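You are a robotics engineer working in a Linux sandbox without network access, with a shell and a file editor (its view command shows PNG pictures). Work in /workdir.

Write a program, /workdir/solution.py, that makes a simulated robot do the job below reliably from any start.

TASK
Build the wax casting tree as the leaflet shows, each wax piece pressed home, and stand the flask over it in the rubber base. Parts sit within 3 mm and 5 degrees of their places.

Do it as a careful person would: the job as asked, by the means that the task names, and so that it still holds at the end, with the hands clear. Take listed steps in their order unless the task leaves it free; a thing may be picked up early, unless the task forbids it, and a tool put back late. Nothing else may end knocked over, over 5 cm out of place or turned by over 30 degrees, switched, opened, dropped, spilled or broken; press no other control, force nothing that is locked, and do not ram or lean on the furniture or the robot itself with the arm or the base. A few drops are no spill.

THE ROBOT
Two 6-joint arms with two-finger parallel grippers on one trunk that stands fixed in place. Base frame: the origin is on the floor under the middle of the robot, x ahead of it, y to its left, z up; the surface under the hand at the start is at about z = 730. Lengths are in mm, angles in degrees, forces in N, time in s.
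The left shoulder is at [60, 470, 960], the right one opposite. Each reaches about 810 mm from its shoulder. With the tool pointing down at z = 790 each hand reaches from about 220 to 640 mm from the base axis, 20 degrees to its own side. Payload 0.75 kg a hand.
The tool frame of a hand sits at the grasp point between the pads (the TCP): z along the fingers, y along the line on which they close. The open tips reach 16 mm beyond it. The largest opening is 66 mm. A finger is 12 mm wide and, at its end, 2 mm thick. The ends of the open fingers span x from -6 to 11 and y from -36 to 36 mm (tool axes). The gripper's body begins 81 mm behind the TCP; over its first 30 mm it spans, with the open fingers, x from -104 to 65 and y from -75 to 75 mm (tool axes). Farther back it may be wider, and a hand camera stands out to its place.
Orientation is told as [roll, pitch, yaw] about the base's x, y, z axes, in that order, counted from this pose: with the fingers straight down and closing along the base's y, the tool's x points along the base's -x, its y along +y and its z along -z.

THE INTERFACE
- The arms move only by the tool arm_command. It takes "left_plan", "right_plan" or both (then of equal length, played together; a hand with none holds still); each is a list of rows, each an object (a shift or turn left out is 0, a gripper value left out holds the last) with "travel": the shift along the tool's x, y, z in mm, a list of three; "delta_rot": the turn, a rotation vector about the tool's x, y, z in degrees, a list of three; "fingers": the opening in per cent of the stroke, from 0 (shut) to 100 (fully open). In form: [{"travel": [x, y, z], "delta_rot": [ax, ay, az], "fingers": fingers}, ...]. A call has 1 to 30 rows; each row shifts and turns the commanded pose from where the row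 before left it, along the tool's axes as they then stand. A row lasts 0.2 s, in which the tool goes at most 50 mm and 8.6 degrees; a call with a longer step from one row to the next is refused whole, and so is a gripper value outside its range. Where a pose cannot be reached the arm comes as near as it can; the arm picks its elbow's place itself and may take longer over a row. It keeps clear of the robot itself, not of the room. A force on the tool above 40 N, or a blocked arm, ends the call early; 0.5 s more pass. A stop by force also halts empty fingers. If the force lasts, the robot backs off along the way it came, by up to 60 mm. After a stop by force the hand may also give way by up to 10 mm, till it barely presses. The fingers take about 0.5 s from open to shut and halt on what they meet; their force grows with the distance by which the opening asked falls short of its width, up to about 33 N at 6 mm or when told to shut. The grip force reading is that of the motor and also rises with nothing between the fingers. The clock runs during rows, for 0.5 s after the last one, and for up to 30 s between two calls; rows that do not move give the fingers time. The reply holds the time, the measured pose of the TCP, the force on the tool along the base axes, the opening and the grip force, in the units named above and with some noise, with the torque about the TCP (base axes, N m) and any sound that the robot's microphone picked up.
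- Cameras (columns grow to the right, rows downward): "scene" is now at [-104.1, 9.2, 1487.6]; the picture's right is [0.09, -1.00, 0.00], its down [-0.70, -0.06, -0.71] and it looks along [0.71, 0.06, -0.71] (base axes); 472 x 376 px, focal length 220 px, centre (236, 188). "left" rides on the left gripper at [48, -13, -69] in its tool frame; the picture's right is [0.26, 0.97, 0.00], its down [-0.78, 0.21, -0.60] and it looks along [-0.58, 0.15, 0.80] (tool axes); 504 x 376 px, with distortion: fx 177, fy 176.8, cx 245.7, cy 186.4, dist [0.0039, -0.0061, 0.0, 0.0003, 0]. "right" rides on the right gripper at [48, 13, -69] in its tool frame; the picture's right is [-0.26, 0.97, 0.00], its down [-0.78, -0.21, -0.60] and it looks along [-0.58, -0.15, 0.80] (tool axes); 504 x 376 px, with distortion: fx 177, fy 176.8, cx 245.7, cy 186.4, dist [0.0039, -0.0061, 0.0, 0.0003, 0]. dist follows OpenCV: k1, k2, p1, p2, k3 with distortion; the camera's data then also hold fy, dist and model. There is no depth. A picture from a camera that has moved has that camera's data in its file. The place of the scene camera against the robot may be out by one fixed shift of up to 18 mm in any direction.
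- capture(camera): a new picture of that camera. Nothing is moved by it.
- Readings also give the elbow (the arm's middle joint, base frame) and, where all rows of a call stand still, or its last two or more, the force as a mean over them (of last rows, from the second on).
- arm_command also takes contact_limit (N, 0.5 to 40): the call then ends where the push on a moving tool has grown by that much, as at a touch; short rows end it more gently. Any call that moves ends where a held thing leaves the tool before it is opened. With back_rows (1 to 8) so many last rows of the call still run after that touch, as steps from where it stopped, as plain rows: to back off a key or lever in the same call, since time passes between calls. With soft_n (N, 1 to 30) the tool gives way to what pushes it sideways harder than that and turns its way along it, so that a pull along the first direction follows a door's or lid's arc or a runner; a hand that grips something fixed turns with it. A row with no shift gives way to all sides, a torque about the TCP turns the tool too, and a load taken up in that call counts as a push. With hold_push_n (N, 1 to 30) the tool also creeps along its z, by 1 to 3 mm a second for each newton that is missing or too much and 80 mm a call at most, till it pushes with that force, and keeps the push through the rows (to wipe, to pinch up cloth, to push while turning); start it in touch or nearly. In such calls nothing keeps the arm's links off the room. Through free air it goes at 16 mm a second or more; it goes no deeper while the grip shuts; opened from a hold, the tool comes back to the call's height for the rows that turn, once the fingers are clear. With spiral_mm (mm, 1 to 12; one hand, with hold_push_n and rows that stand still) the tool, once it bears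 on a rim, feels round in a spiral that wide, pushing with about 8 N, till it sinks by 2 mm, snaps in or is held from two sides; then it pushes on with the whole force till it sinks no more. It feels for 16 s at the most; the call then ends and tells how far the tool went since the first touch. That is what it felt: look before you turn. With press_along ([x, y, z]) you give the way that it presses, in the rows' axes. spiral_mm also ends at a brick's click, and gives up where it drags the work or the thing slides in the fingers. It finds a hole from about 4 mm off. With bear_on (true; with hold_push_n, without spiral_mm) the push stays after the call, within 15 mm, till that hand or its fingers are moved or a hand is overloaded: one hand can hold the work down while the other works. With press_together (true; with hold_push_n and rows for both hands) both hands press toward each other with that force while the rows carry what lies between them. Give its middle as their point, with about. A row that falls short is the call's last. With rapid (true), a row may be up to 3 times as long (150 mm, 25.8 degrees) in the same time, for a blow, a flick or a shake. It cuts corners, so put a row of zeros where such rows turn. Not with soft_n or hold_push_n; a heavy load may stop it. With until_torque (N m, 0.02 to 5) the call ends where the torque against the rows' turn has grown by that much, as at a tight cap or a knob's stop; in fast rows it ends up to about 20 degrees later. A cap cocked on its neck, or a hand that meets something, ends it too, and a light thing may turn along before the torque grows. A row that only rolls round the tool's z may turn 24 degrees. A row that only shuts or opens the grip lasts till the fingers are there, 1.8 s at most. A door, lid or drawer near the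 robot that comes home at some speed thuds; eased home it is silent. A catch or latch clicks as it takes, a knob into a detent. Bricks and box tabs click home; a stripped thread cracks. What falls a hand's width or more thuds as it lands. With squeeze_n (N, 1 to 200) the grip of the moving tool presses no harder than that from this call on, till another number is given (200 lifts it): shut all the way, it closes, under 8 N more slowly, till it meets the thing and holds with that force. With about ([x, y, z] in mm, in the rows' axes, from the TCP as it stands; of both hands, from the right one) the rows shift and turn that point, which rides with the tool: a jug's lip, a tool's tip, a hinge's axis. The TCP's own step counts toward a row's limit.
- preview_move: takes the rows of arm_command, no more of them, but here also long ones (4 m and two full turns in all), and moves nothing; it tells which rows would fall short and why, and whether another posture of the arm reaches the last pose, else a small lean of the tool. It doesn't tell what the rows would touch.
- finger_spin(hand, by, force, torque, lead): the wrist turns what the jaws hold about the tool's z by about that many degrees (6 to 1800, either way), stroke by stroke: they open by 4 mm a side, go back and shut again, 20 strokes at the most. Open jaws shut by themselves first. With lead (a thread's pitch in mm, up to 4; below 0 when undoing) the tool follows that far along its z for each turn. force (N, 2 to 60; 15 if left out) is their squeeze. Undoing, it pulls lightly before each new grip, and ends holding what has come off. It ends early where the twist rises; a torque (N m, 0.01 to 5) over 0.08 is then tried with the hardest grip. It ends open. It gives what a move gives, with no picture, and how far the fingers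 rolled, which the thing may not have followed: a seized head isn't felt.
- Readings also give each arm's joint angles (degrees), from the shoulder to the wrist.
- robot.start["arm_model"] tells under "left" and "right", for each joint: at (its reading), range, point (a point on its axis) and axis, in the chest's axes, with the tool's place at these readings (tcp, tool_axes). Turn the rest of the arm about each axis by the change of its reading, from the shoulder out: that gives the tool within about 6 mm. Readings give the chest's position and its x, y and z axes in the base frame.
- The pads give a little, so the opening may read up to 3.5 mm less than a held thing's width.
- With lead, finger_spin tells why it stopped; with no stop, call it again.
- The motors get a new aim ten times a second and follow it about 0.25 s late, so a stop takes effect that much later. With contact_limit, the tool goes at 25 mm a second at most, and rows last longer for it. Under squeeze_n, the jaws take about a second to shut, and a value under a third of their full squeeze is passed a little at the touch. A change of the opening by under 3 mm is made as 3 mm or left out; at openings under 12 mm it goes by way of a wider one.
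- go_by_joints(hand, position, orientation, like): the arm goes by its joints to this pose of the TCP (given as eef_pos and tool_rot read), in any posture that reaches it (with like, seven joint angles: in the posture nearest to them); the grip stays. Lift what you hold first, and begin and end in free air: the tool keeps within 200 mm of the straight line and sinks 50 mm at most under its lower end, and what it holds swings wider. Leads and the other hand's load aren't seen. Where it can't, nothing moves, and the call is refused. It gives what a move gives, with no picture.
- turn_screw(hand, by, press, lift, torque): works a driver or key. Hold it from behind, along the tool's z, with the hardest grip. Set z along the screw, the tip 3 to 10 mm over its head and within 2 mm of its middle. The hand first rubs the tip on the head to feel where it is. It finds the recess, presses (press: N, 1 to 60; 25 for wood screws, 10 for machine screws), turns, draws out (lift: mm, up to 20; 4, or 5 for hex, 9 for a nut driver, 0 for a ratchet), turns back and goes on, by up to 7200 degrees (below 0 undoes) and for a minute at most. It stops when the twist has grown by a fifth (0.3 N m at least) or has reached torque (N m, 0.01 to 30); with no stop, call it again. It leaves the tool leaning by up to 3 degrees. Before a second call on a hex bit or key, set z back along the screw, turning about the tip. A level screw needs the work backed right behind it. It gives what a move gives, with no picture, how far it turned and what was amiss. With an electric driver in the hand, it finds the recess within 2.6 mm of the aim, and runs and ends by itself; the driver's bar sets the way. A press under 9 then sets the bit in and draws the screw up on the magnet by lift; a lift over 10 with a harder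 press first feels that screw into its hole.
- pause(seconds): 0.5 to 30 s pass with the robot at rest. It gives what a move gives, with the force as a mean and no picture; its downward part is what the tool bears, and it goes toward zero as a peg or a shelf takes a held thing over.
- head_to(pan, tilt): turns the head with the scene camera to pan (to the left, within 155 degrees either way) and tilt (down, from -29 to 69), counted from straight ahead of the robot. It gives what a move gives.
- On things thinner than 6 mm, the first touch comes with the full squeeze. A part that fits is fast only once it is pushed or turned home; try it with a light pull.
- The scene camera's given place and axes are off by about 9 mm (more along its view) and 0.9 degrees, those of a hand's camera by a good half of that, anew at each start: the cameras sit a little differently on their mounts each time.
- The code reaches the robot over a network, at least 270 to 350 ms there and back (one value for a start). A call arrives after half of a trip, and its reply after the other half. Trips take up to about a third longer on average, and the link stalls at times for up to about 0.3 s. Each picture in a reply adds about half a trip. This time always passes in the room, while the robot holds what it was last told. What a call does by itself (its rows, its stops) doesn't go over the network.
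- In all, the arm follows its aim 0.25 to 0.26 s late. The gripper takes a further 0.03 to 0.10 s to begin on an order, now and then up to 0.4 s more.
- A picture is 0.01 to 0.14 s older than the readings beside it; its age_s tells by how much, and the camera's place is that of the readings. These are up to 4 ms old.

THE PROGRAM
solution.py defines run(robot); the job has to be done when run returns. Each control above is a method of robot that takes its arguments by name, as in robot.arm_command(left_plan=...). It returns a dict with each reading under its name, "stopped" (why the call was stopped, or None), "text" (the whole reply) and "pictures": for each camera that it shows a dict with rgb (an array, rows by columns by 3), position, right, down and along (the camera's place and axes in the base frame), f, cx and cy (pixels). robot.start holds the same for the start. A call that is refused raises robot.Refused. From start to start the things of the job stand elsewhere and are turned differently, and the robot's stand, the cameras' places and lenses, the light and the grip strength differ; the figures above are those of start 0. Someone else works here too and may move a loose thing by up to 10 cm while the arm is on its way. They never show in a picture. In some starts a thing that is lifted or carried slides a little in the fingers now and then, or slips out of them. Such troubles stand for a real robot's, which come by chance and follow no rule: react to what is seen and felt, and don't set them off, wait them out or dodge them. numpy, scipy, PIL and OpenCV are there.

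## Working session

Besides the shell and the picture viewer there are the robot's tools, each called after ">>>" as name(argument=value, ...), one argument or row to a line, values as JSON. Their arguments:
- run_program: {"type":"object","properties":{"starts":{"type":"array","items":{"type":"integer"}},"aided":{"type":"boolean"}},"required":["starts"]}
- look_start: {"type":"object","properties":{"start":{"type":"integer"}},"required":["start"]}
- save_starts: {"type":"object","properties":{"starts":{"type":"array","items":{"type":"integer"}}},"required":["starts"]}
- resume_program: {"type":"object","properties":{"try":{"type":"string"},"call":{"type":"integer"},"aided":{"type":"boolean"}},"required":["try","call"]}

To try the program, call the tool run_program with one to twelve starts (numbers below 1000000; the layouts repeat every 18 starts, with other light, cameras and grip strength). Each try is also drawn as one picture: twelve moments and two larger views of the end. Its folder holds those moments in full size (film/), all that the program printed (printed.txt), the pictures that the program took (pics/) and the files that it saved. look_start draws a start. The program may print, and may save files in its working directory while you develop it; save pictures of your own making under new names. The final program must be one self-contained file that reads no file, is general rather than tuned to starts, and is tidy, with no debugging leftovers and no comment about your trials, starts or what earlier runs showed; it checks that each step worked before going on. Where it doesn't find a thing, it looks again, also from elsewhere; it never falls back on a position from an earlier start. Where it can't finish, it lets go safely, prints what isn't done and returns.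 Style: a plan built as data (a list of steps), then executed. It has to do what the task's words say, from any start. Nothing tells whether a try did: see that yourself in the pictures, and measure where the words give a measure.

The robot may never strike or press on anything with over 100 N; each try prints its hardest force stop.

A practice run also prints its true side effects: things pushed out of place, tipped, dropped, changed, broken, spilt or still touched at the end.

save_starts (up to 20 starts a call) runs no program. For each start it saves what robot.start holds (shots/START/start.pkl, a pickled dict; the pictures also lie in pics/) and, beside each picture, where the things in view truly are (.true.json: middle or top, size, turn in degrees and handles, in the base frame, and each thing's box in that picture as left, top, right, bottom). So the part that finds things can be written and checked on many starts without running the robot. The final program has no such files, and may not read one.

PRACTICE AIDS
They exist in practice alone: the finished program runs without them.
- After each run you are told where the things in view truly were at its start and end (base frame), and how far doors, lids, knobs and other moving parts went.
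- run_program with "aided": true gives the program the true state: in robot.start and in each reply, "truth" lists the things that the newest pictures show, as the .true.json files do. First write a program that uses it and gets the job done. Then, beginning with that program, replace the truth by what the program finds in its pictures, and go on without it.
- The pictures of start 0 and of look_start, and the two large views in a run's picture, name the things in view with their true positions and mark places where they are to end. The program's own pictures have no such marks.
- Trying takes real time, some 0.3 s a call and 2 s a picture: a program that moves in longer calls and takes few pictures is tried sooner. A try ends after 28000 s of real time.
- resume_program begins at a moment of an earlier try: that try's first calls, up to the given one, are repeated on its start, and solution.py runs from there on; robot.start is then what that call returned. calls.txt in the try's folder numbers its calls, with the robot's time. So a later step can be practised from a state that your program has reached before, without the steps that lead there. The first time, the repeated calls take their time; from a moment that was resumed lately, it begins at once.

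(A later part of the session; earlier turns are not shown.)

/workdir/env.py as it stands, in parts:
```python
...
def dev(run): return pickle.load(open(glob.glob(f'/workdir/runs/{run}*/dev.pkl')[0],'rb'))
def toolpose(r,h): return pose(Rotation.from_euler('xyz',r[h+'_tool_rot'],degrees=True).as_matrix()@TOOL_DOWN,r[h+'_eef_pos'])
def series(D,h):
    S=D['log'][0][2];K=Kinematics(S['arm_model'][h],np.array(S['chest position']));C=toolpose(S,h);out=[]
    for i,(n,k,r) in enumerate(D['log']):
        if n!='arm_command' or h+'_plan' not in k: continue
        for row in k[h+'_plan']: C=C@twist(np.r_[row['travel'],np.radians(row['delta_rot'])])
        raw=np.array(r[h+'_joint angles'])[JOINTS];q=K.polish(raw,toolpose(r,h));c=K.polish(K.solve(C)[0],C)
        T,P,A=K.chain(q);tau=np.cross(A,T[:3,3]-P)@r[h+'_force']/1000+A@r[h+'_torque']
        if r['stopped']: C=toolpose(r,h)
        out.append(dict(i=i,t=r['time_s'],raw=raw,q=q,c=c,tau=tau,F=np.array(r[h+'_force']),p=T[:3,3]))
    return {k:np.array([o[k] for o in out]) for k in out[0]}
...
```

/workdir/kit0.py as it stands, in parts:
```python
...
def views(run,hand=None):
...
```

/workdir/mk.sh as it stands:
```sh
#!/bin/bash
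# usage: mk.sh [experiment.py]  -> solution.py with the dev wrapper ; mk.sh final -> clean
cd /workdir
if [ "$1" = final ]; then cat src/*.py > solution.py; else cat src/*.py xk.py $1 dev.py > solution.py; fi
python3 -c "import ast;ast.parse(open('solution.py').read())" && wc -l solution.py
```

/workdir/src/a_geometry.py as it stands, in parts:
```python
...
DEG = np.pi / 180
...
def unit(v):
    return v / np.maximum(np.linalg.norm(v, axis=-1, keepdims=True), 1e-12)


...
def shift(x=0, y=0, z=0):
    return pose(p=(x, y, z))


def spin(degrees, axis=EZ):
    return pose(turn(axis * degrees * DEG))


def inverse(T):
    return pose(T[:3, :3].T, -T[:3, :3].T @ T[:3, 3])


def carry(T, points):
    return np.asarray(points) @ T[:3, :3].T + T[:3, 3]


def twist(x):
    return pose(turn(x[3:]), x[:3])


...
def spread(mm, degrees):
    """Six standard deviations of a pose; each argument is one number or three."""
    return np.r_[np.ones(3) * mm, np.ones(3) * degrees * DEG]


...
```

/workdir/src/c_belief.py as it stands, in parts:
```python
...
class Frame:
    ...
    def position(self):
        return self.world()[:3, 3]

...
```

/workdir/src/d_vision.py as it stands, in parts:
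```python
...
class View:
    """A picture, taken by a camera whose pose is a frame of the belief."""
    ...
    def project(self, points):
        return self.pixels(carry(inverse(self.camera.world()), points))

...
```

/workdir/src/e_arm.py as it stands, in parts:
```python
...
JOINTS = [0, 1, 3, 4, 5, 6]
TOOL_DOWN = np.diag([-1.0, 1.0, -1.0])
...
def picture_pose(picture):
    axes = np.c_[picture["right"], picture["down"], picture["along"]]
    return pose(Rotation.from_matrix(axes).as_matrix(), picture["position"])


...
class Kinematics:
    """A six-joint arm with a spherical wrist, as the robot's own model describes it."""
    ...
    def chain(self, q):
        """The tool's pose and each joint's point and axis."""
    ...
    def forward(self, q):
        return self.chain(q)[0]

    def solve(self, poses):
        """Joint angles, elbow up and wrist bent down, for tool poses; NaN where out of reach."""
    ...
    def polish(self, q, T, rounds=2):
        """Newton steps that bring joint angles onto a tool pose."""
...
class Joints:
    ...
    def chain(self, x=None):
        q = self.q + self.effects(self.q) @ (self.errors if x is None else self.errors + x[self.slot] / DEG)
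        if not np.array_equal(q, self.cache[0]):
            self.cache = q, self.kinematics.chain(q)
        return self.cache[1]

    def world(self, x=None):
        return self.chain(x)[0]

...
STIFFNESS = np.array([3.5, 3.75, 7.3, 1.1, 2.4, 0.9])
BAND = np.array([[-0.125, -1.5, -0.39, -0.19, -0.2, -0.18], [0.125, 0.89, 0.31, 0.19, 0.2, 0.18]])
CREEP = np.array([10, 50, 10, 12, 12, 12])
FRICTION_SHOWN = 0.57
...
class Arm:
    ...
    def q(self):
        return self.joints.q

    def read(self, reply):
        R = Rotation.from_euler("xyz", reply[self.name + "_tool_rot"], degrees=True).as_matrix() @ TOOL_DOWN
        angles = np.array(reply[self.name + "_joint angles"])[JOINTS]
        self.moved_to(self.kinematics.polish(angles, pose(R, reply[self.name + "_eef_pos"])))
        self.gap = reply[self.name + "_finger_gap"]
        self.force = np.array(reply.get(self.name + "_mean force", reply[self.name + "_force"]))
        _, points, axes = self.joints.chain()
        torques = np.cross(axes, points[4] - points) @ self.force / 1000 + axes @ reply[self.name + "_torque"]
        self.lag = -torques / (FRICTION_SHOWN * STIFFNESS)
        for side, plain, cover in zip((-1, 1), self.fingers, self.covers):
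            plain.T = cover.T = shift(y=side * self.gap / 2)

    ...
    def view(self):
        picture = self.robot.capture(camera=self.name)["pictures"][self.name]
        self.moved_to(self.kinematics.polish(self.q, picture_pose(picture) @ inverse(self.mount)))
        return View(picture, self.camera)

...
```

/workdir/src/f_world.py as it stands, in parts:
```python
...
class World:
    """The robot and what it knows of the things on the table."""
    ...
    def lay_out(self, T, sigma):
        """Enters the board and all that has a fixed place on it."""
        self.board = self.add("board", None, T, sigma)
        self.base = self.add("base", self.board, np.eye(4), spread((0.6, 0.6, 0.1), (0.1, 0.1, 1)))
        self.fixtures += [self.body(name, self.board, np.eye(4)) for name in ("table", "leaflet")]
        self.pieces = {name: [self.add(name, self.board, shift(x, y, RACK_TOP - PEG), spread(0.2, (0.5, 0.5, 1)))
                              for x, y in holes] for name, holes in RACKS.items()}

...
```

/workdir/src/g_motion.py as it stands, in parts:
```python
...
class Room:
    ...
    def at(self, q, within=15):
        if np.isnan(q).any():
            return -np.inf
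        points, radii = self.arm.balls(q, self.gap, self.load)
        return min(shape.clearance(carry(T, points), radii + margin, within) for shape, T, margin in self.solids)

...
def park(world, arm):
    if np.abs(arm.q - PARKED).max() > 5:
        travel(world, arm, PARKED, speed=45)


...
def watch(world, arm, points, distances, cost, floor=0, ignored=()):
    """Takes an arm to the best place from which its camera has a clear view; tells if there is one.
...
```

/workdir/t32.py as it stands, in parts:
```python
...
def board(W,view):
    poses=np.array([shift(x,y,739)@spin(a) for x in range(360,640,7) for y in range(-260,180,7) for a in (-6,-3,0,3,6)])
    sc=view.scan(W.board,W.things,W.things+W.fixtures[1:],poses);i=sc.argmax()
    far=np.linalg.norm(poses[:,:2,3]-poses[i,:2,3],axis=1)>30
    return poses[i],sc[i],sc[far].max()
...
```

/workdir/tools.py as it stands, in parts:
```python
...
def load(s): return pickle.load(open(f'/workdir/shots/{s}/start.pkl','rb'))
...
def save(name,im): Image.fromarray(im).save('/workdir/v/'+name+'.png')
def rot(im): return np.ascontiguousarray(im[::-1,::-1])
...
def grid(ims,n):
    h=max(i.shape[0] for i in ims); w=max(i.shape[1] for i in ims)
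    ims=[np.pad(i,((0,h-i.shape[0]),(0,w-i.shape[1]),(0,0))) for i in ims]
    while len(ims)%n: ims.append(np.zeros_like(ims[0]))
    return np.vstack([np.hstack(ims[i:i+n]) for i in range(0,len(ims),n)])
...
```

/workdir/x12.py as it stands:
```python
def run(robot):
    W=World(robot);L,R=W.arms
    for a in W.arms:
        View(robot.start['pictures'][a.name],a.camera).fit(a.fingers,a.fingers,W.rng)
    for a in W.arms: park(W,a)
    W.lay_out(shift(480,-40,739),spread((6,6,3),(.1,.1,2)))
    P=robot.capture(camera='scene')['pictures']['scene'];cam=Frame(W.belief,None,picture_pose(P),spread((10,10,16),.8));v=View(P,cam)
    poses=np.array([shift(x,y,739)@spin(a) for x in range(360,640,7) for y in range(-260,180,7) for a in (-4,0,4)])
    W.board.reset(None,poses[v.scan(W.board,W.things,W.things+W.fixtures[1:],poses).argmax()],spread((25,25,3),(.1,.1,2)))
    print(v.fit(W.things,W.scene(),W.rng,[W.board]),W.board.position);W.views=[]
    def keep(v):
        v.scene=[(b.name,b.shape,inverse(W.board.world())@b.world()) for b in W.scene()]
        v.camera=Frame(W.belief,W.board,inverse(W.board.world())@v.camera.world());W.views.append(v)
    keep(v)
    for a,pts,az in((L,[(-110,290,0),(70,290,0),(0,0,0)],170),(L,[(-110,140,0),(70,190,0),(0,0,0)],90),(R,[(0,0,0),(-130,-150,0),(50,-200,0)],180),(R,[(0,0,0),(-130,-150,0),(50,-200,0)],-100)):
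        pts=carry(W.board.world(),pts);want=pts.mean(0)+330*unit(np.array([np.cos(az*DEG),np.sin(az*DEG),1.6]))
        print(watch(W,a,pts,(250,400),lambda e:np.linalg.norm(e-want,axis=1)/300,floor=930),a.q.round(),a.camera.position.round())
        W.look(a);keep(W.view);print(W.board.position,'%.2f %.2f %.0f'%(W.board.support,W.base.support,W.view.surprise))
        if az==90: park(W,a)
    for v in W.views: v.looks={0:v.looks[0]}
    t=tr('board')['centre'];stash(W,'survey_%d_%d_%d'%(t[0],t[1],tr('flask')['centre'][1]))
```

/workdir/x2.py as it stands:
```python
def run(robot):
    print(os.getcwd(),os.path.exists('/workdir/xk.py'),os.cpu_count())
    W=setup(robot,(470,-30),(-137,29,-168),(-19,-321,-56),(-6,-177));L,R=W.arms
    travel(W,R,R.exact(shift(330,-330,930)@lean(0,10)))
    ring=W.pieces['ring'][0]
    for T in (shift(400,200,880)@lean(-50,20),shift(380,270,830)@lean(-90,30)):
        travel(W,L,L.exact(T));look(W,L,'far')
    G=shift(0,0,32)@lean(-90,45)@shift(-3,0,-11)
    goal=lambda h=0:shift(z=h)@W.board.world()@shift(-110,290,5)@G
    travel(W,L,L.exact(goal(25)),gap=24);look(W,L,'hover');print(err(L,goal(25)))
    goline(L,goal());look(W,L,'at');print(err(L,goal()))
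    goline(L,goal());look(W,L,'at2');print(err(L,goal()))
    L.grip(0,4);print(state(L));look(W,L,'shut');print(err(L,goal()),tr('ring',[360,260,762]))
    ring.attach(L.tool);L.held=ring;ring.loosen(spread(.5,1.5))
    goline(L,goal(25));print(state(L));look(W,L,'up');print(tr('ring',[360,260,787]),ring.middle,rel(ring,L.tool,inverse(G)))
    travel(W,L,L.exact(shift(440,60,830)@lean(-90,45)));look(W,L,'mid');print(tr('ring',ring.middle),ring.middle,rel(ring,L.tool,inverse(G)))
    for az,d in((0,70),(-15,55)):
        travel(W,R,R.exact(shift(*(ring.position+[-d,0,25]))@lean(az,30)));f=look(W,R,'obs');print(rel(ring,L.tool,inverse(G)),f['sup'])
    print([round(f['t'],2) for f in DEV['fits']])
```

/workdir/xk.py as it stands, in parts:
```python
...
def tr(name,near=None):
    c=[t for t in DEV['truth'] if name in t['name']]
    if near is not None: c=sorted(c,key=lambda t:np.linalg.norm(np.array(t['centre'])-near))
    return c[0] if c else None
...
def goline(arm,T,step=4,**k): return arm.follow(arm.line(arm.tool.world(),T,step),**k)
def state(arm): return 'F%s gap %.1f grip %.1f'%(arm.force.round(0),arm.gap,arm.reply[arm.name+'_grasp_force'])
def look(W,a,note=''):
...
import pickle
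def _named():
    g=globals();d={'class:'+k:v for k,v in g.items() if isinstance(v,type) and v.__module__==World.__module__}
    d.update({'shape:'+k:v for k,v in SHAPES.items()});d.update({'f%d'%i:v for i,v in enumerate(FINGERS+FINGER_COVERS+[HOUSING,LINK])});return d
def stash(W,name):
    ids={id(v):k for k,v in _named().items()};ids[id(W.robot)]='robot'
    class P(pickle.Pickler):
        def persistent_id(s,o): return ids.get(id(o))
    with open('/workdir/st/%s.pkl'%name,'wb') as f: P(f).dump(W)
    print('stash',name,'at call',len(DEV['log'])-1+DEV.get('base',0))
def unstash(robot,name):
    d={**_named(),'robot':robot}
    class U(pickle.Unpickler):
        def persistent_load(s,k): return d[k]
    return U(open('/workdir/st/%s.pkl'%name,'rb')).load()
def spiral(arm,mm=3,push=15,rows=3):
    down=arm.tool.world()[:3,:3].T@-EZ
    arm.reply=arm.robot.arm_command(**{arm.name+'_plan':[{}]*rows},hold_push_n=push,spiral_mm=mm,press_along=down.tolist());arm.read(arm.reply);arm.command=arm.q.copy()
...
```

```bash
cd /workdir; cat > fake.py <<'EOF'
# offline stand-in for the robot: kinematics + friction bands only, no pictures
from env import *
from tools import load
class Fake:
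    class Refused(Exception): pass
    def __init__(s,n):
        s.start=S=load(n);s.K={h:Kinematics(S['arm_model'][h],np.array(S['chest position'])) for h in('left','right')}
        s.C={h:toolpose(S,h) for h in s.K};s.q={h:s.K[h].polish(np.array(S[h+'_joint angles'])[JOINTS],s.C[h]) for h in s.K};s.c={h:s.q[h].copy() for h in s.K}
        s.gap={h:66. for h in s.K};s.t=0;s.calls=s.pics=0;s.W=None;s.width=lambda h:0;s.after=lambda h:None
        s.mount={h:inverse(s.C[h])@picture_pose(S['pictures'][h]) for h in s.K};s.worst=(99,)
    def reply(s):
        r={'stopped':None,'text':'','time_s':s.t}
        for h,K in s.K.items():
            T,P,A=K.chain(s.q[h]);r[h+'_eef_pos']=T[:3,3];r[h+'_tool_rot']=Rotation.from_matrix(T[:3,:3]@TOOL_DOWN.T).as_euler('xyz',degrees=True)
            a=np.zeros(7);a[JOINTS]=s.q[h];r[h+'_joint angles']=a;r[h+'_finger_gap']=s.gap[h];r[h+'_grasp_force']=0
            w=np.linalg.solve(np.c_[np.cross(A,P[4]-P)/1000,A],-FRICTION_SHOWN*STIFFNESS*(s.c[h]-s.q[h]));r[h+'_force']=w[:3];r[h+'_torque']=w[3:]
        return r
    def arm_command(s,left_plan=None,right_plan=None,**k):
        h='left' if left_plan else 'right';rows=left_plan or right_plan;assert len(rows)<=30;K=s.K[h]
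        for row in rows:
            tv,dr=np.array(row.get('travel',[0]*3)),np.array(row.get('delta_rot',[0]*3));assert np.linalg.norm(tv)<=50 and np.linalg.norm(dr)<=8.6
            s.C[h]=s.C[h]@twist(np.r_[tv,dr*DEG]);s.c[h]=K.polish(s.c[h],s.C[h],4);s.q[h]=np.clip(s.q[h],s.c[h]-BAND[1],s.c[h]-BAND[0])
            if 'fingers' in row: s.gap[h]=max(row['fingers']*.66,s.width(h) if row['fingers']<5 else 0)
        dt=len(rows)*.2+.9;s.t+=dt;s.calls+=1;s.q[h]=s.c[h]+(s.q[h]-s.c[h])*np.exp(-1.5/CREEP)
        r=s.reply();r['heard']=s.after(h);return r
    def pause(s,seconds): s.t+=seconds;return s.reply()
    def head_to(s,**k): return s.reply()
    def capture(s,camera):
        s.pics+=1;s.t+=1;p=dict(s.start['pictures'][camera])
        if camera!='scene':
            T=s.K[camera].forward(s.q[camera])@s.mount[camera];p.update(position=T[:3,3],right=T[:3,0],down=T[:3,1],along=T[:3,2])
        return {'pictures':{camera:p}}
EOF
cat > t33.py <<'EOF'
from fake import *
for s,b in((1,(420,-80)),(4,(520,-180)),(7,(570,-30)),(5,(470,70))):
    r=Fake(s);W=World(r);L,R=W.arms
    for a in W.arms: park(W,a)
    W.lay_out(shift(*b,739),spread(1,1))
    for a,pts,az in((L,[(-20,170,0)],170),(L,[(-20,100,0)],90),(R,[(-40,-120,0)],180),(R,[(-40,-150,0)],-100)):
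        t0=time.time();pts=carry(W.board.world(),pts);want=pts.mean(0)+330*unit(np.array([np.cos(az*DEG),np.sin(az*DEG),1.6]))
        print(watch(W,a,pts,(250,400),lambda e:np.linalg.norm(e-want,axis=1)/300,floor=930),a.q.round(),(a.camera.position-want).round(),'%.1f'%(time.time()-t0),View(r.start['pictures'][a.name],a.camera).project(pts).round())
        if az==90: park(W,a)
EOF
export OMP_NUM_THREADS=1 OPENBLAS_NUM_THREADS=1; python3 t33.py
```

```text
False [  0.   0. 105.  -0.  62.   0.] [164. 337.  25.] 0.6 [[-125. -142.]]
True [ 34.  18.  90.  14.  59. -19.] [-11.  17. -18.] 0.3 [[187.  91.]]
True [ 56.  -9. 121. -11.  59.  70.] [ 1. -1.  1.] 0.2 [[263. 127.]]
True [ 10.  -1. 109.  26.  86. -97.] [ 2. -6. 15.] 0.5 [[175.  97.]]
False [ -0.   0. 105.  -0.  62.  -0.] [ 64. 437.  25.] 0.3 [[-116.  -17.]]
True [ 37.  54.  27.  12.  85. -10.] [-11.  17. -18.] 0.2 [[187.  91.]]
True [ 29.  -7. 119.  -6.  57.  42.] [ 1. -1.  1.] 0.1 [[268. 126.]]
True [  -6.   17.   86.   22.   97. -108.] [ 2. -6. 15.] 0.4 [[175.  98.]]
False [  0.  -0. 105.  -0.  62.   0.] [ 15. 287.  25.] 0.3 [[32. 58.]]
True [ 21.  42.  50.  16.  78. -29.] [-11.  17. -18.] 0.2 [[187.  91.]]
True [43. 16. 89. -9. 65. 56.] [ 1. -1.  1.] 0.2 [[268. 126.]]
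True [ 12.  29.  66.  27.  96. -88.] [ 2. -6. 15.] 0.4 [[176.  97.]]
False [  0.  -0. 105.  -0.  62.   0.] [115. 187.  25.] 0.7 [[ 74. -12.]]
True [ 21.  15.  88.   5.  61. -30.] [  0. -23.  11.] 0.2 [[156.  48.]]
True [ 62.  19.  84. -11.  68.  74.] [ 1. -1.  1.] 0.3 [[262. 127.]]
True [ 28.  17.  86.  29.  83. -78.] [ 2. -6. 15.] 0.5 [[175.  98.]]
```

```bash
cd /workdir; python3 - <<'EOF'
s=open('x12.py').read()
a=s.index('    for a,pts,az in');b=s.index('\n',a)
s=s[:a]+"    for a,pts,az in((L,[(-20,170,60)],170),(L,[(-20,80,60)],90),(R,[(-40,-120,60)],180),(R,[(-40,-170,60)],-100)):"+s[b:]
s=s.replace("print(watch(W,a,pts,(250,400),lambda e:np.linalg.norm(e-want,axis=1)/300,floor=930),a.q.round(),a.camera.position.round())","assert watch(W,a,pts,(200,350),lambda e:np.linalg.norm(e-want,axis=1)/300,floor=930)").replace('330*unit','280*unit')
s=s.replace("print(W.board.position,'%.2f %.2f %.0f'%(W.board.support,W.base.support,W.view.surprise))","print('%.2f %.2f %.0f'%(W.board.support,W.base.support,W.view.surprise),end=' | ')")
s=s[:s.index("    t=tr('board')")]+"    stash(W,'survey_%d'%(robot.start['pictures']['scene']['f']*10))\n"
open('x12.py','w').write(s)
EOF
rm st/survey_*; ./mk.sh x12.py
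```

```text
1186 solution.py
```

>>> run_program(
  starts=[1,3,4,10,17],
  aided=true,
)

```text
start 1: the program ran to its end; ended at 41 s after 12 calls; force stops 0; side effects: none; picture: runs/022_start1/film.png
truly, at the start (base frame, mm): steel casting flask middle [462.0, -238.0, 809.0], turned 41.0 degrees; red wax tier middle [290.0, -183.0, 760.0], turned 120.0 degrees; green wax tier middle [369.0, -350.0, 766.0], turned 89.0 degrees; beeswax ring middle [310.0, 210.0, 762.0], turned -90.0 degrees; beeswax ring middle [310.0, 160.0, 762.0], turned -90.0 degrees; beeswax ring middle [310.0, 110.0, 762.0], turned -90.0 degrees; beeswax ring middle [310.0, 60.0, 762.0], turned -90.0 degrees; beeswax leaf middle [400.0, 210.0, 765.0], turned -90.0 degrees; beeswax leaf middle [400.0, 160.0, 765.0], turned -90.0 degrees; beeswax leaf middle [400.0, 110.0, 765.0], turned -90.0 degrees; beeswax leaf middle [400.0, 60.0, 765.0], turned -90.0 degrees; beeswax fan middle [490.0, 110.0, 764.0], turned -90.0 degrees; rubber sprue base middle [420.0, -80.0, 750.0], turned -90.0 degrees; casting kit board middle [400.0, -80.0, 741.0], turned -90.0 degrees; striped cloth middle [415.0, 413.0, 757.0], its own corners [[514.0, 461.0, 748.0], [546.0, 416.0, 744.0], [325.0, 295.0, 730.0], [319.0, 464.0, 730.0]], 29% lying open; casting tree leaflet middle [681.0, -134.0, 863.0], turned -90.0 degrees
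truly, at the end (base frame, mm): steel casting flask middle [462.0, -238.0, 809.0], turned 41.0 degrees; red wax tier middle [290.0, -183.0, 760.0], turned 120.0 degrees; green wax tier middle [369.0, -350.0, 766.0], turned 89.0 degrees; beeswax ring middle [310.0, 210.0, 762.0], turned -90.0 degrees; beeswax ring middle [310.0, 160.0, 762.0], turned -90.0 degrees; beeswax ring middle [310.0, 110.0, 762.0], turned -90.0 degrees; beeswax ring middle [310.0, 60.0, 762.0], turned -90.0 degrees; beeswax leaf middle [400.0, 210.0, 765.0], turned -90.0 degrees; beeswax leaf middle [400.0, 160.0, 765.0], turned -90.0 degrees; beeswax leaf middle [400.0, 110.0, 765.0], turned -90.0 degrees; beeswax leaf middle [400.0, 60.0, 765.0], turned -90.0 degrees; beeswax fan middle [490.0, 110.0, 764.0], turned -90.0 degrees; striped cloth middle [415.0, 413.0, 757.0], its own corners [[514.0, 461.0, 748.0], [546.0, 416.0, 744.0], [325.0, 295.0, 730.0], [319.0, 464.0, 730.0]], 29% lying open; rubber sprue base middle [420.0, -80.0, 750.0], turned -90.0 degrees; casting tree leaflet middle [681.0, -134.0, 863.0], turned -90.0 degrees; casting kit board middle [400.0, -80.0, 741.0], turned -90.0 degrees
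True [434.11 -84.68 739.17]
0.73 0.89 26 | 0.60 0.88 2 | 0.62 0.76 6 | 0.54 0.62 6 | stash survey_2444 at call 12

start 3: the program ran to its end; ended at 41 s after 12 calls; force stops 0; side effects: none; picture: runs/022_start3/film.png
truly, at the start (base frame, mm): steel casting flask middle [494.0, -247.0, 809.0], turned -80.0 degrees; red wax tier middle [350.0, -194.0, 762.0], turned -6.0 degrees; green wax tier middle [340.0, -436.0, 748.0], turned 102.0 degrees; beeswax ring middle [310.0, 210.0, 762.0], turned -90.0 degrees; beeswax ring middle [310.0, 160.0, 762.0], turned -90.0 degrees; beeswax ring middle [310.0, 110.0, 762.0], turned -90.0 degrees; beeswax ring middle [310.0, 60.0, 762.0], turned -90.0 degrees; beeswax leaf middle [400.0, 210.0, 765.0], turned -90.0 degrees; beeswax leaf middle [400.0, 160.0, 765.0], turned -90.0 degrees; beeswax leaf middle [400.0, 110.0, 765.0], turned -90.0 degrees; beeswax leaf middle [400.0, 60.0, 765.0], turned -90.0 degrees; beeswax fan middle [490.0, 110.0, 764.0], turned -90.0 degrees; rubber sprue base middle [420.0, -80.0, 750.0], turned -90.0 degrees; casting kit board middle [400.0, -80.0, 741.0], turned -90.0 degrees; striped cloth middle [415.0, 413.0, 757.0], its own corners [[514.0, 461.0, 748.0], [546.0, 416.0, 744.0], [325.0, 295.0, 730.0], [319.0, 464.0, 730.0]], 29% lying open; casting tree leaflet middle [674.0, 12.0, 863.0], turned -91.0 degrees
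truly, at the end (base frame, mm): steel casting flask middle [494.0, -247.0, 809.0], turned -80.0 degrees; red wax tier middle [350.0, -194.0, 762.0], turned -6.0 degrees; green wax tier middle [340.0, -436.0, 748.0], turned 102.0 degrees; beeswax ring middle [310.0, 210.0, 762.0], turned -90.0 degrees; beeswax ring middle [310.0, 160.0, 762.0], turned -90.0 degrees; beeswax ring middle [310.0, 110.0, 762.0], turned -90.0 degrees; beeswax ring middle [310.0, 60.0, 762.0], turned -90.0 degrees; beeswax leaf middle [400.0, 210.0, 765.0], turned -90.0 degrees; beeswax leaf middle [400.0, 160.0, 765.0], turned -90.0 degrees; beeswax leaf middle [400.0, 110.0, 765.0], turned -90.0 degrees; beeswax leaf middle [400.0, 60.0, 765.0], turned -90.0 degrees; beeswax fan middle [490.0, 110.0, 764.0], turned -90.0 degrees; striped cloth middle [415.0, 413.0, 757.0], its own corners [[514.0, 461.0, 748.0], [546.0, 416.0, 744.0], [325.0, 295.0, 730.0], [319.0, 464.0, 730.0]], 29% lying open; rubber sprue base middle [420.0, -80.0, 750.0], turned -90.0 degrees; cloth box middle [350.0, 765.0, 755.0], turned -90.0 degrees; casting kit board middle [400.0, -80.0, 741.0], turned -90.0 degrees
True [433.61 -84.07 738.98]
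0.73 0.84 10 | 0.59 0.81 6 | 0.66 0.79 6 | 0.61 0.83 9 | stash survey_2019 at call 12

start 4: the program ran to its end; ended at 37 s after 12 calls; force stops 0; side effects: none; picture: runs/022_start4/film.png
truly, at the start (base frame, mm): steel casting flask middle [346.0, -171.0, 809.0], turned 38.0 degrees; red wax tier middle [566.0, -475.0, 762.0], turned 86.0 degrees; green wax tier middle [570.0, -324.0, 766.0], turned 179.0 degrees; beeswax ring middle [410.0, 110.0, 762.0], turned -90.0 degrees; beeswax ring middle [410.0, 60.0, 762.0], turned -90.0 degrees; beeswax ring middle [410.0, 10.0, 762.0], turned -90.0 degrees; beeswax ring middle [410.0, -40.0, 762.0], turned -90.0 degrees; beeswax leaf middle [500.0, 110.0, 765.0], turned -90.0 degrees; beeswax leaf middle [500.0, 60.0, 765.0], turned -90.0 degrees; beeswax leaf middle [500.0, 10.0, 765.0], turned -90.0 degrees; beeswax leaf middle [500.0, -40.0, 765.0], turned -90.0 degrees; beeswax fan middle [590.0, 10.0, 764.0], turned -90.0 degrees; rubber sprue base middle [520.0, -180.0, 750.0], turned -90.0 degrees; casting kit board middle [500.0, -180.0, 741.0], turned -90.0 degrees; casting tree leaflet middle [776.0, -190.0, 863.0], turned -90.0 degrees; striped cloth middle [515.0, 313.0, 757.0], its own corners [[614.0, 361.0, 748.0], [646.0, 316.0, 744.0], [425.0, 195.0, 730.0], [419.0, 364.0, 730.0]], 29% lying open
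truly, at the end (base frame, mm): steel casting flask middle [346.0, -171.0, 809.0], turned 38.0 degrees; red wax tier middle [566.0, -475.0, 762.0], turned 86.0 degrees; green wax tier middle [570.0, -324.0, 766.0], turned 179.0 degrees; beeswax leaf middle [500.0, 110.0, 765.0], turned -90.0 degrees; beeswax leaf middle [500.0, 60.0, 765.0], turned -90.0 degrees; beeswax leaf middle [500.0, 10.0, 765.0], turned -90.0 degrees; beeswax leaf middle [500.0, -40.0, 765.0], turned -90.0 degrees; beeswax fan middle [590.0, 10.0, 764.0], turned -90.0 degrees; striped cloth middle [515.0, 313.0, 757.0], its own corners [[614.0, 361.0, 748.0], [646.0, 316.0, 744.0], [425.0, 195.0, 730.0], [419.0, 364.0, 730.0]], 29% lying open; cloth box middle [450.0, 665.0, 755.0], turned -90.0 degrees; rubber sprue base middle [520.0, -180.0, 750.0], turned -90.0 degrees; cedar lid middle [697.0, 665.0, 748.0], turned -90.0 degrees; casting kit board middle [500.0, -180.0, 741.0], turned -90.0 degrees; casting tree leaflet middle [776.0, -190.0, 863.0], turned -90.0 degrees
True [ 532.08 -174.89  739.52]
0.75 0.81 16 | 0.78 0.82 8 | 0.52 0.81 8 | 0.42 0.32 10 | stash survey_2149 at call 12

start 10: the program ran to its end; ended at 38 s after 12 calls; force stops 0; side effects: none; picture: runs/022_start10/film.png
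truly, at the start (base frame, mm): steel casting flask middle [500.0, -265.0, 809.0], turned 118.0 degrees; red wax tier middle [268.0, -130.0, 750.0], turned 38.0 degrees; green wax tier middle [361.0, 34.0, 766.0], turned 130.0 degrees; beeswax ring middle [360.0, 310.0, 762.0], turned -90.0 degrees; beeswax ring middle [360.0, 260.0, 762.0], turned -90.0 degrees; beeswax ring middle [360.0, 210.0, 762.0], turned -90.0 degrees; beeswax ring middle [360.0, 160.0, 762.0], turned -90.0 degrees; beeswax leaf middle [450.0, 310.0, 765.0], turned -90.0 degrees; beeswax leaf middle [450.0, 260.0, 765.0], turned -90.0 degrees; beeswax leaf middle [450.0, 210.0, 765.0], turned -90.0 degrees; beeswax leaf middle [450.0, 160.0, 765.0], turned -90.0 degrees; beeswax fan middle [540.0, 210.0, 764.0], turned -90.0 degrees; rubber sprue base middle [470.0, 20.0, 750.0], turned -90.0 degrees; casting kit board middle [450.0, 20.0, 741.0], turned -90.0 degrees; striped cloth middle [465.0, 513.0, 757.0], its own corners [[564.0, 561.0, 748.0], [596.0, 516.0, 744.0], [375.0, 395.0, 730.0], [369.0, 564.0, 730.0]], 29% lying open; casting tree leaflet middle [728.0, 109.0, 863.0], turned -90.0 degrees
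truly, at the end (base frame, mm): steel casting flask middle [500.0, -265.0, 809.0], turned 118.0 degrees; red wax tier middle [268.0, -130.0, 750.0], turned 38.0 degrees; green wax tier middle [361.0, 34.0, 766.0], turned 130.0 degrees; beeswax ring middle [360.0, 310.0, 762.0], turned -90.0 degrees; beeswax ring middle [360.0, 260.0, 762.0], turned -90.0 degrees; beeswax ring middle [360.0, 210.0, 762.0], turned -90.0 degrees; beeswax ring middle [360.0, 160.0, 762.0], turned -90.0 degrees; beeswax leaf middle [450.0, 210.0, 765.0], turned -90.0 degrees; beeswax leaf middle [450.0, 160.0, 765.0], turned -90.0 degrees; beeswax fan middle [540.0, 210.0, 764.0], turned -90.0 degrees; striped cloth middle [465.0, 513.0, 757.0], its own corners [[564.0, 561.0, 748.0], [596.0, 516.0, 744.0], [375.0, 395.0, 730.0], [369.0, 564.0, 730.0]], 29% lying open; rubber sprue base middle [470.0, 20.0, 750.0], turned -90.0 degrees; casting kit board middle [450.0, 20.0, 741.0], turned -90.0 degrees
True [468.83  17.42 738.98]
0.68 0.85 7 | 0.59 0.86 11 | 0.43 0.90 5 | 0.43 0.75 6 | stash survey_1827 at call 12

start 17: the program ran to its end; ended at 35 s after 12 calls; force stops 0; side effects: none; picture: runs/022_start17/film.png
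truly, at the start (base frame, mm): steel casting flask middle [483.0, -283.0, 809.0], turned 135.0 degrees; red wax tier middle [343.0, -331.0, 750.0], turned -129.0 degrees; green wax tier middle [385.0, -179.0, 766.0], turned -81.0 degrees; beeswax ring middle [360.0, 310.0, 762.0], turned -90.0 degrees; beeswax ring middle [360.0, 260.0, 762.0], turned -90.0 degrees; beeswax ring middle [360.0, 210.0, 762.0], turned -90.0 degrees; beeswax ring middle [360.0, 160.0, 762.0], turned -90.0 degrees; beeswax leaf middle [450.0, 310.0, 765.0], turned -90.0 degrees; beeswax leaf middle [450.0, 260.0, 765.0], turned -90.0 degrees; beeswax leaf middle [450.0, 210.0, 765.0], turned -90.0 degrees; beeswax leaf middle [450.0, 160.0, 765.0], turned -90.0 degrees; beeswax fan middle [540.0, 210.0, 764.0], turned -90.0 degrees; rubber sprue base middle [470.0, 20.0, 750.0], turned -90.0 degrees; casting kit board middle [450.0, 20.0, 741.0], turned -90.0 degrees; striped cloth middle [465.0, 513.0, 757.0], its own corners [[564.0, 561.0, 748.0], [596.0, 516.0, 744.0], [375.0, 395.0, 730.0], [369.0, 564.0, 730.0]], 29% lying open
truly, at the end (base frame, mm): steel casting flask middle [483.0, -283.0, 809.0], turned 135.0 degrees; red wax tier middle [343.0, -331.0, 750.0], turned -129.0 degrees; green wax tier middle [385.0, -179.0, 766.0], turned -81.0 degrees; beeswax ring middle [360.0, 160.0, 762.0], turned -90.0 degrees; beeswax leaf middle [450.0, 310.0, 765.0], turned -90.0 degrees; beeswax leaf middle [450.0, 260.0, 765.0], turned -90.0 degrees; beeswax leaf middle [450.0, 210.0, 765.0], turned -90.0 degrees; beeswax leaf middle [450.0, 160.0, 765.0], turned -90.0 degrees; beeswax fan middle [540.0, 210.0, 764.0], turned -90.0 degrees; striped cloth middle [465.0, 513.0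, 757.0], its own corners [[564.0, 561.0, 748.0], [596.0, 516.0, 744.0], [375.0, 395.0, 730.0], [369.0, 564.0, 730.0]], 29% lying open; rubber sprue base middle [470.0, 20.0, 750.0], turned -90.0 degrees; casting kit board middle [450.0, 20.0, 741.0], turned -90.0 degrees; casting tree leaflet middle [727.0, -1.0, 863.0], turned -90.0 degrees
True [452.88  26.83 739.46]
0.71 0.74 8 | 0.82 0.74 18 | 0.59 0.85 14 | 0.56 0.70 4 | stash survey_2026 at call 12
```

```bash
cd /workdir; cat >> env.py <<'EOF'
_x=open('/workdir/xk.py').read();exec(_x[_x.index('def _named'):_x.index('def spiral')])
class Rb: pass
SURV={1:2444,3:2019,4:2149,10:1827,17:2026}
def survey(s): return unstash(Rb(),'survey_%d'%SURV[s])
EOF
python3 - <<'EOF'
from env import *
save('a',grid([rot(survey(s).views[i].rgb) for s in(1,4,17) for i in(2,3,4)],3))
EOF
```

```text
(no output)
```

View /workdir/v/a.png

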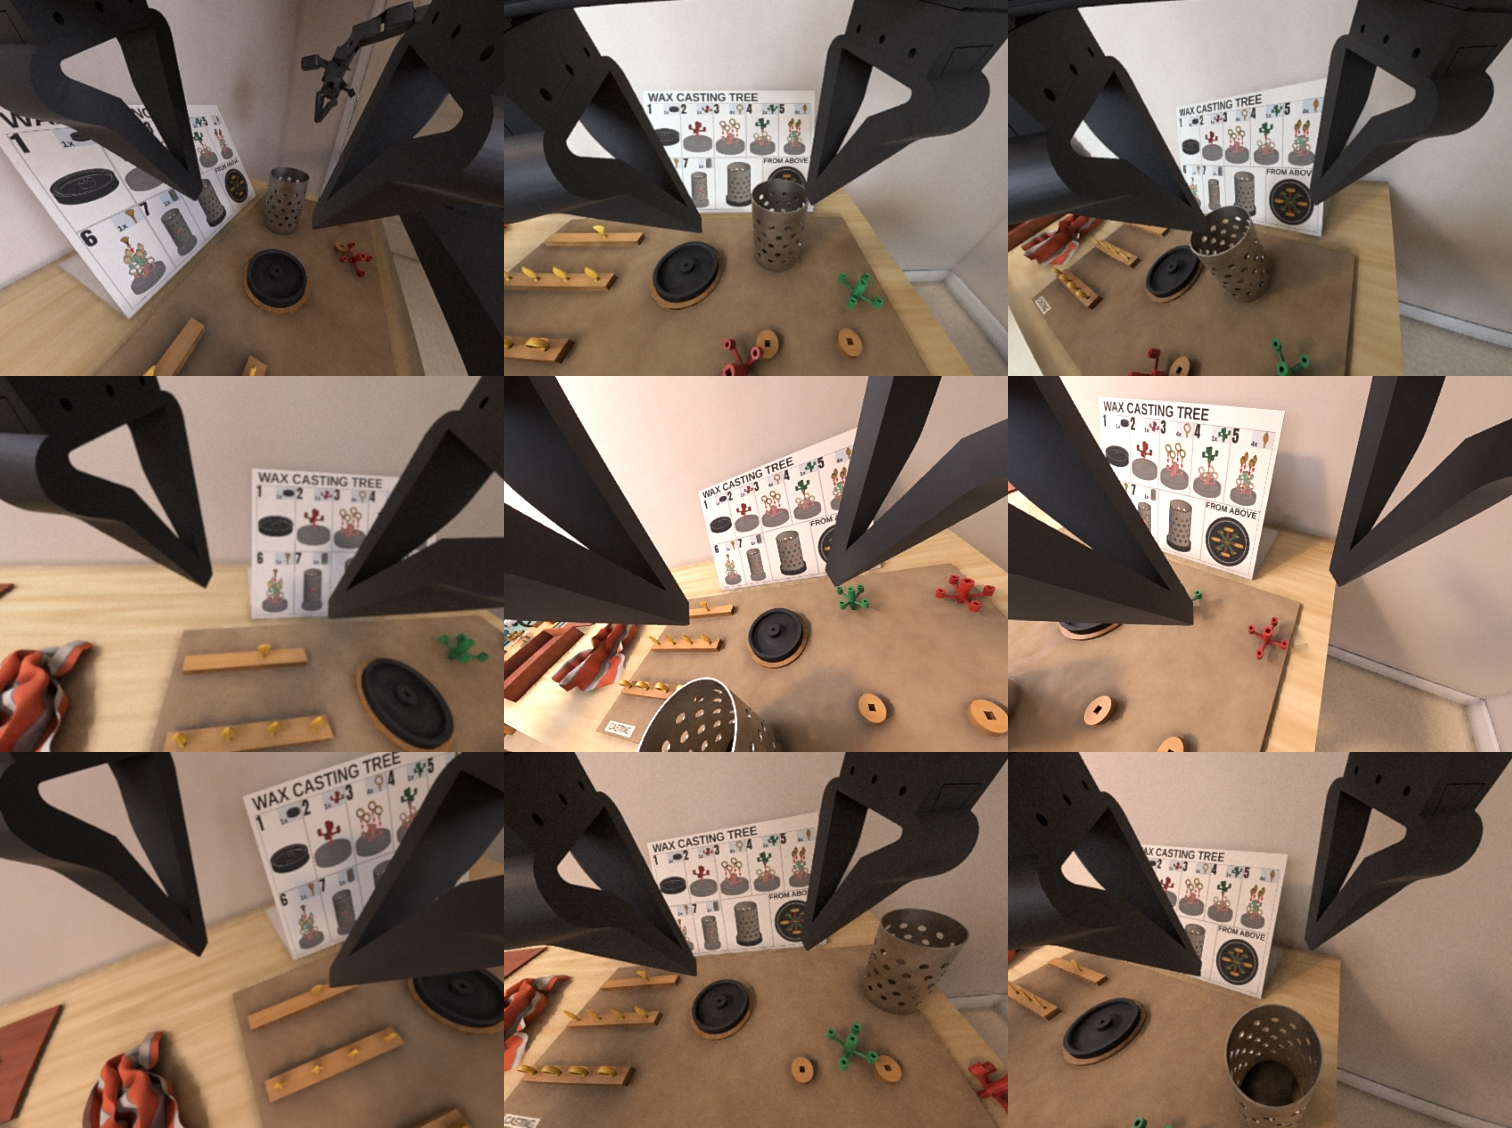

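```bash
cd /workdir; cat > t34.py <<'EOF'
from env import *
FL={1:(42,-158,41),3:(74,-167,-80),4:(-174,9,38),10:(30,-285,118),17:(13,-303,135)}
ims=[]
for s,i in((1,3),(1,4),(3,3),(3,4),(10,3),(17,3),(17,4),(10,4)):
    W=survey(s);v=W.views[i];x,y,yaw=FL[s];T=W.board.world()@shift(x,y,0)@spin(yaw)
    e=carry(inverse(T),v.camera.position);a0=round(np.degrees(np.arctan2(e[1],e[0]))/30)*30
    a,z=np.meshgrid(np.arange(-90,90,.5)+a0,np.arange(150,-10,-.4))
    P=np.dstack([44.5*np.cos(a*DEG),44.5*np.sin(a*DEG),z]);im=v.at(v.rgb,v.project(carry(T,P)));im=np.clip(im*1.6,0,255).astype(np.uint8)
    for k in range(0,360,60): im[:12,k]=255
    for k in range(0,141,20): im[int((150-k)/.4),:12]=255
    cv2.putText(im,'%d %d from %d'%(s,i,a0-90),(20,24),0,.5,(255,255,0));ims.append(im)
save('a',grid(ims,4))
EOF
python3 t34.py
```

```text
(no output)
```

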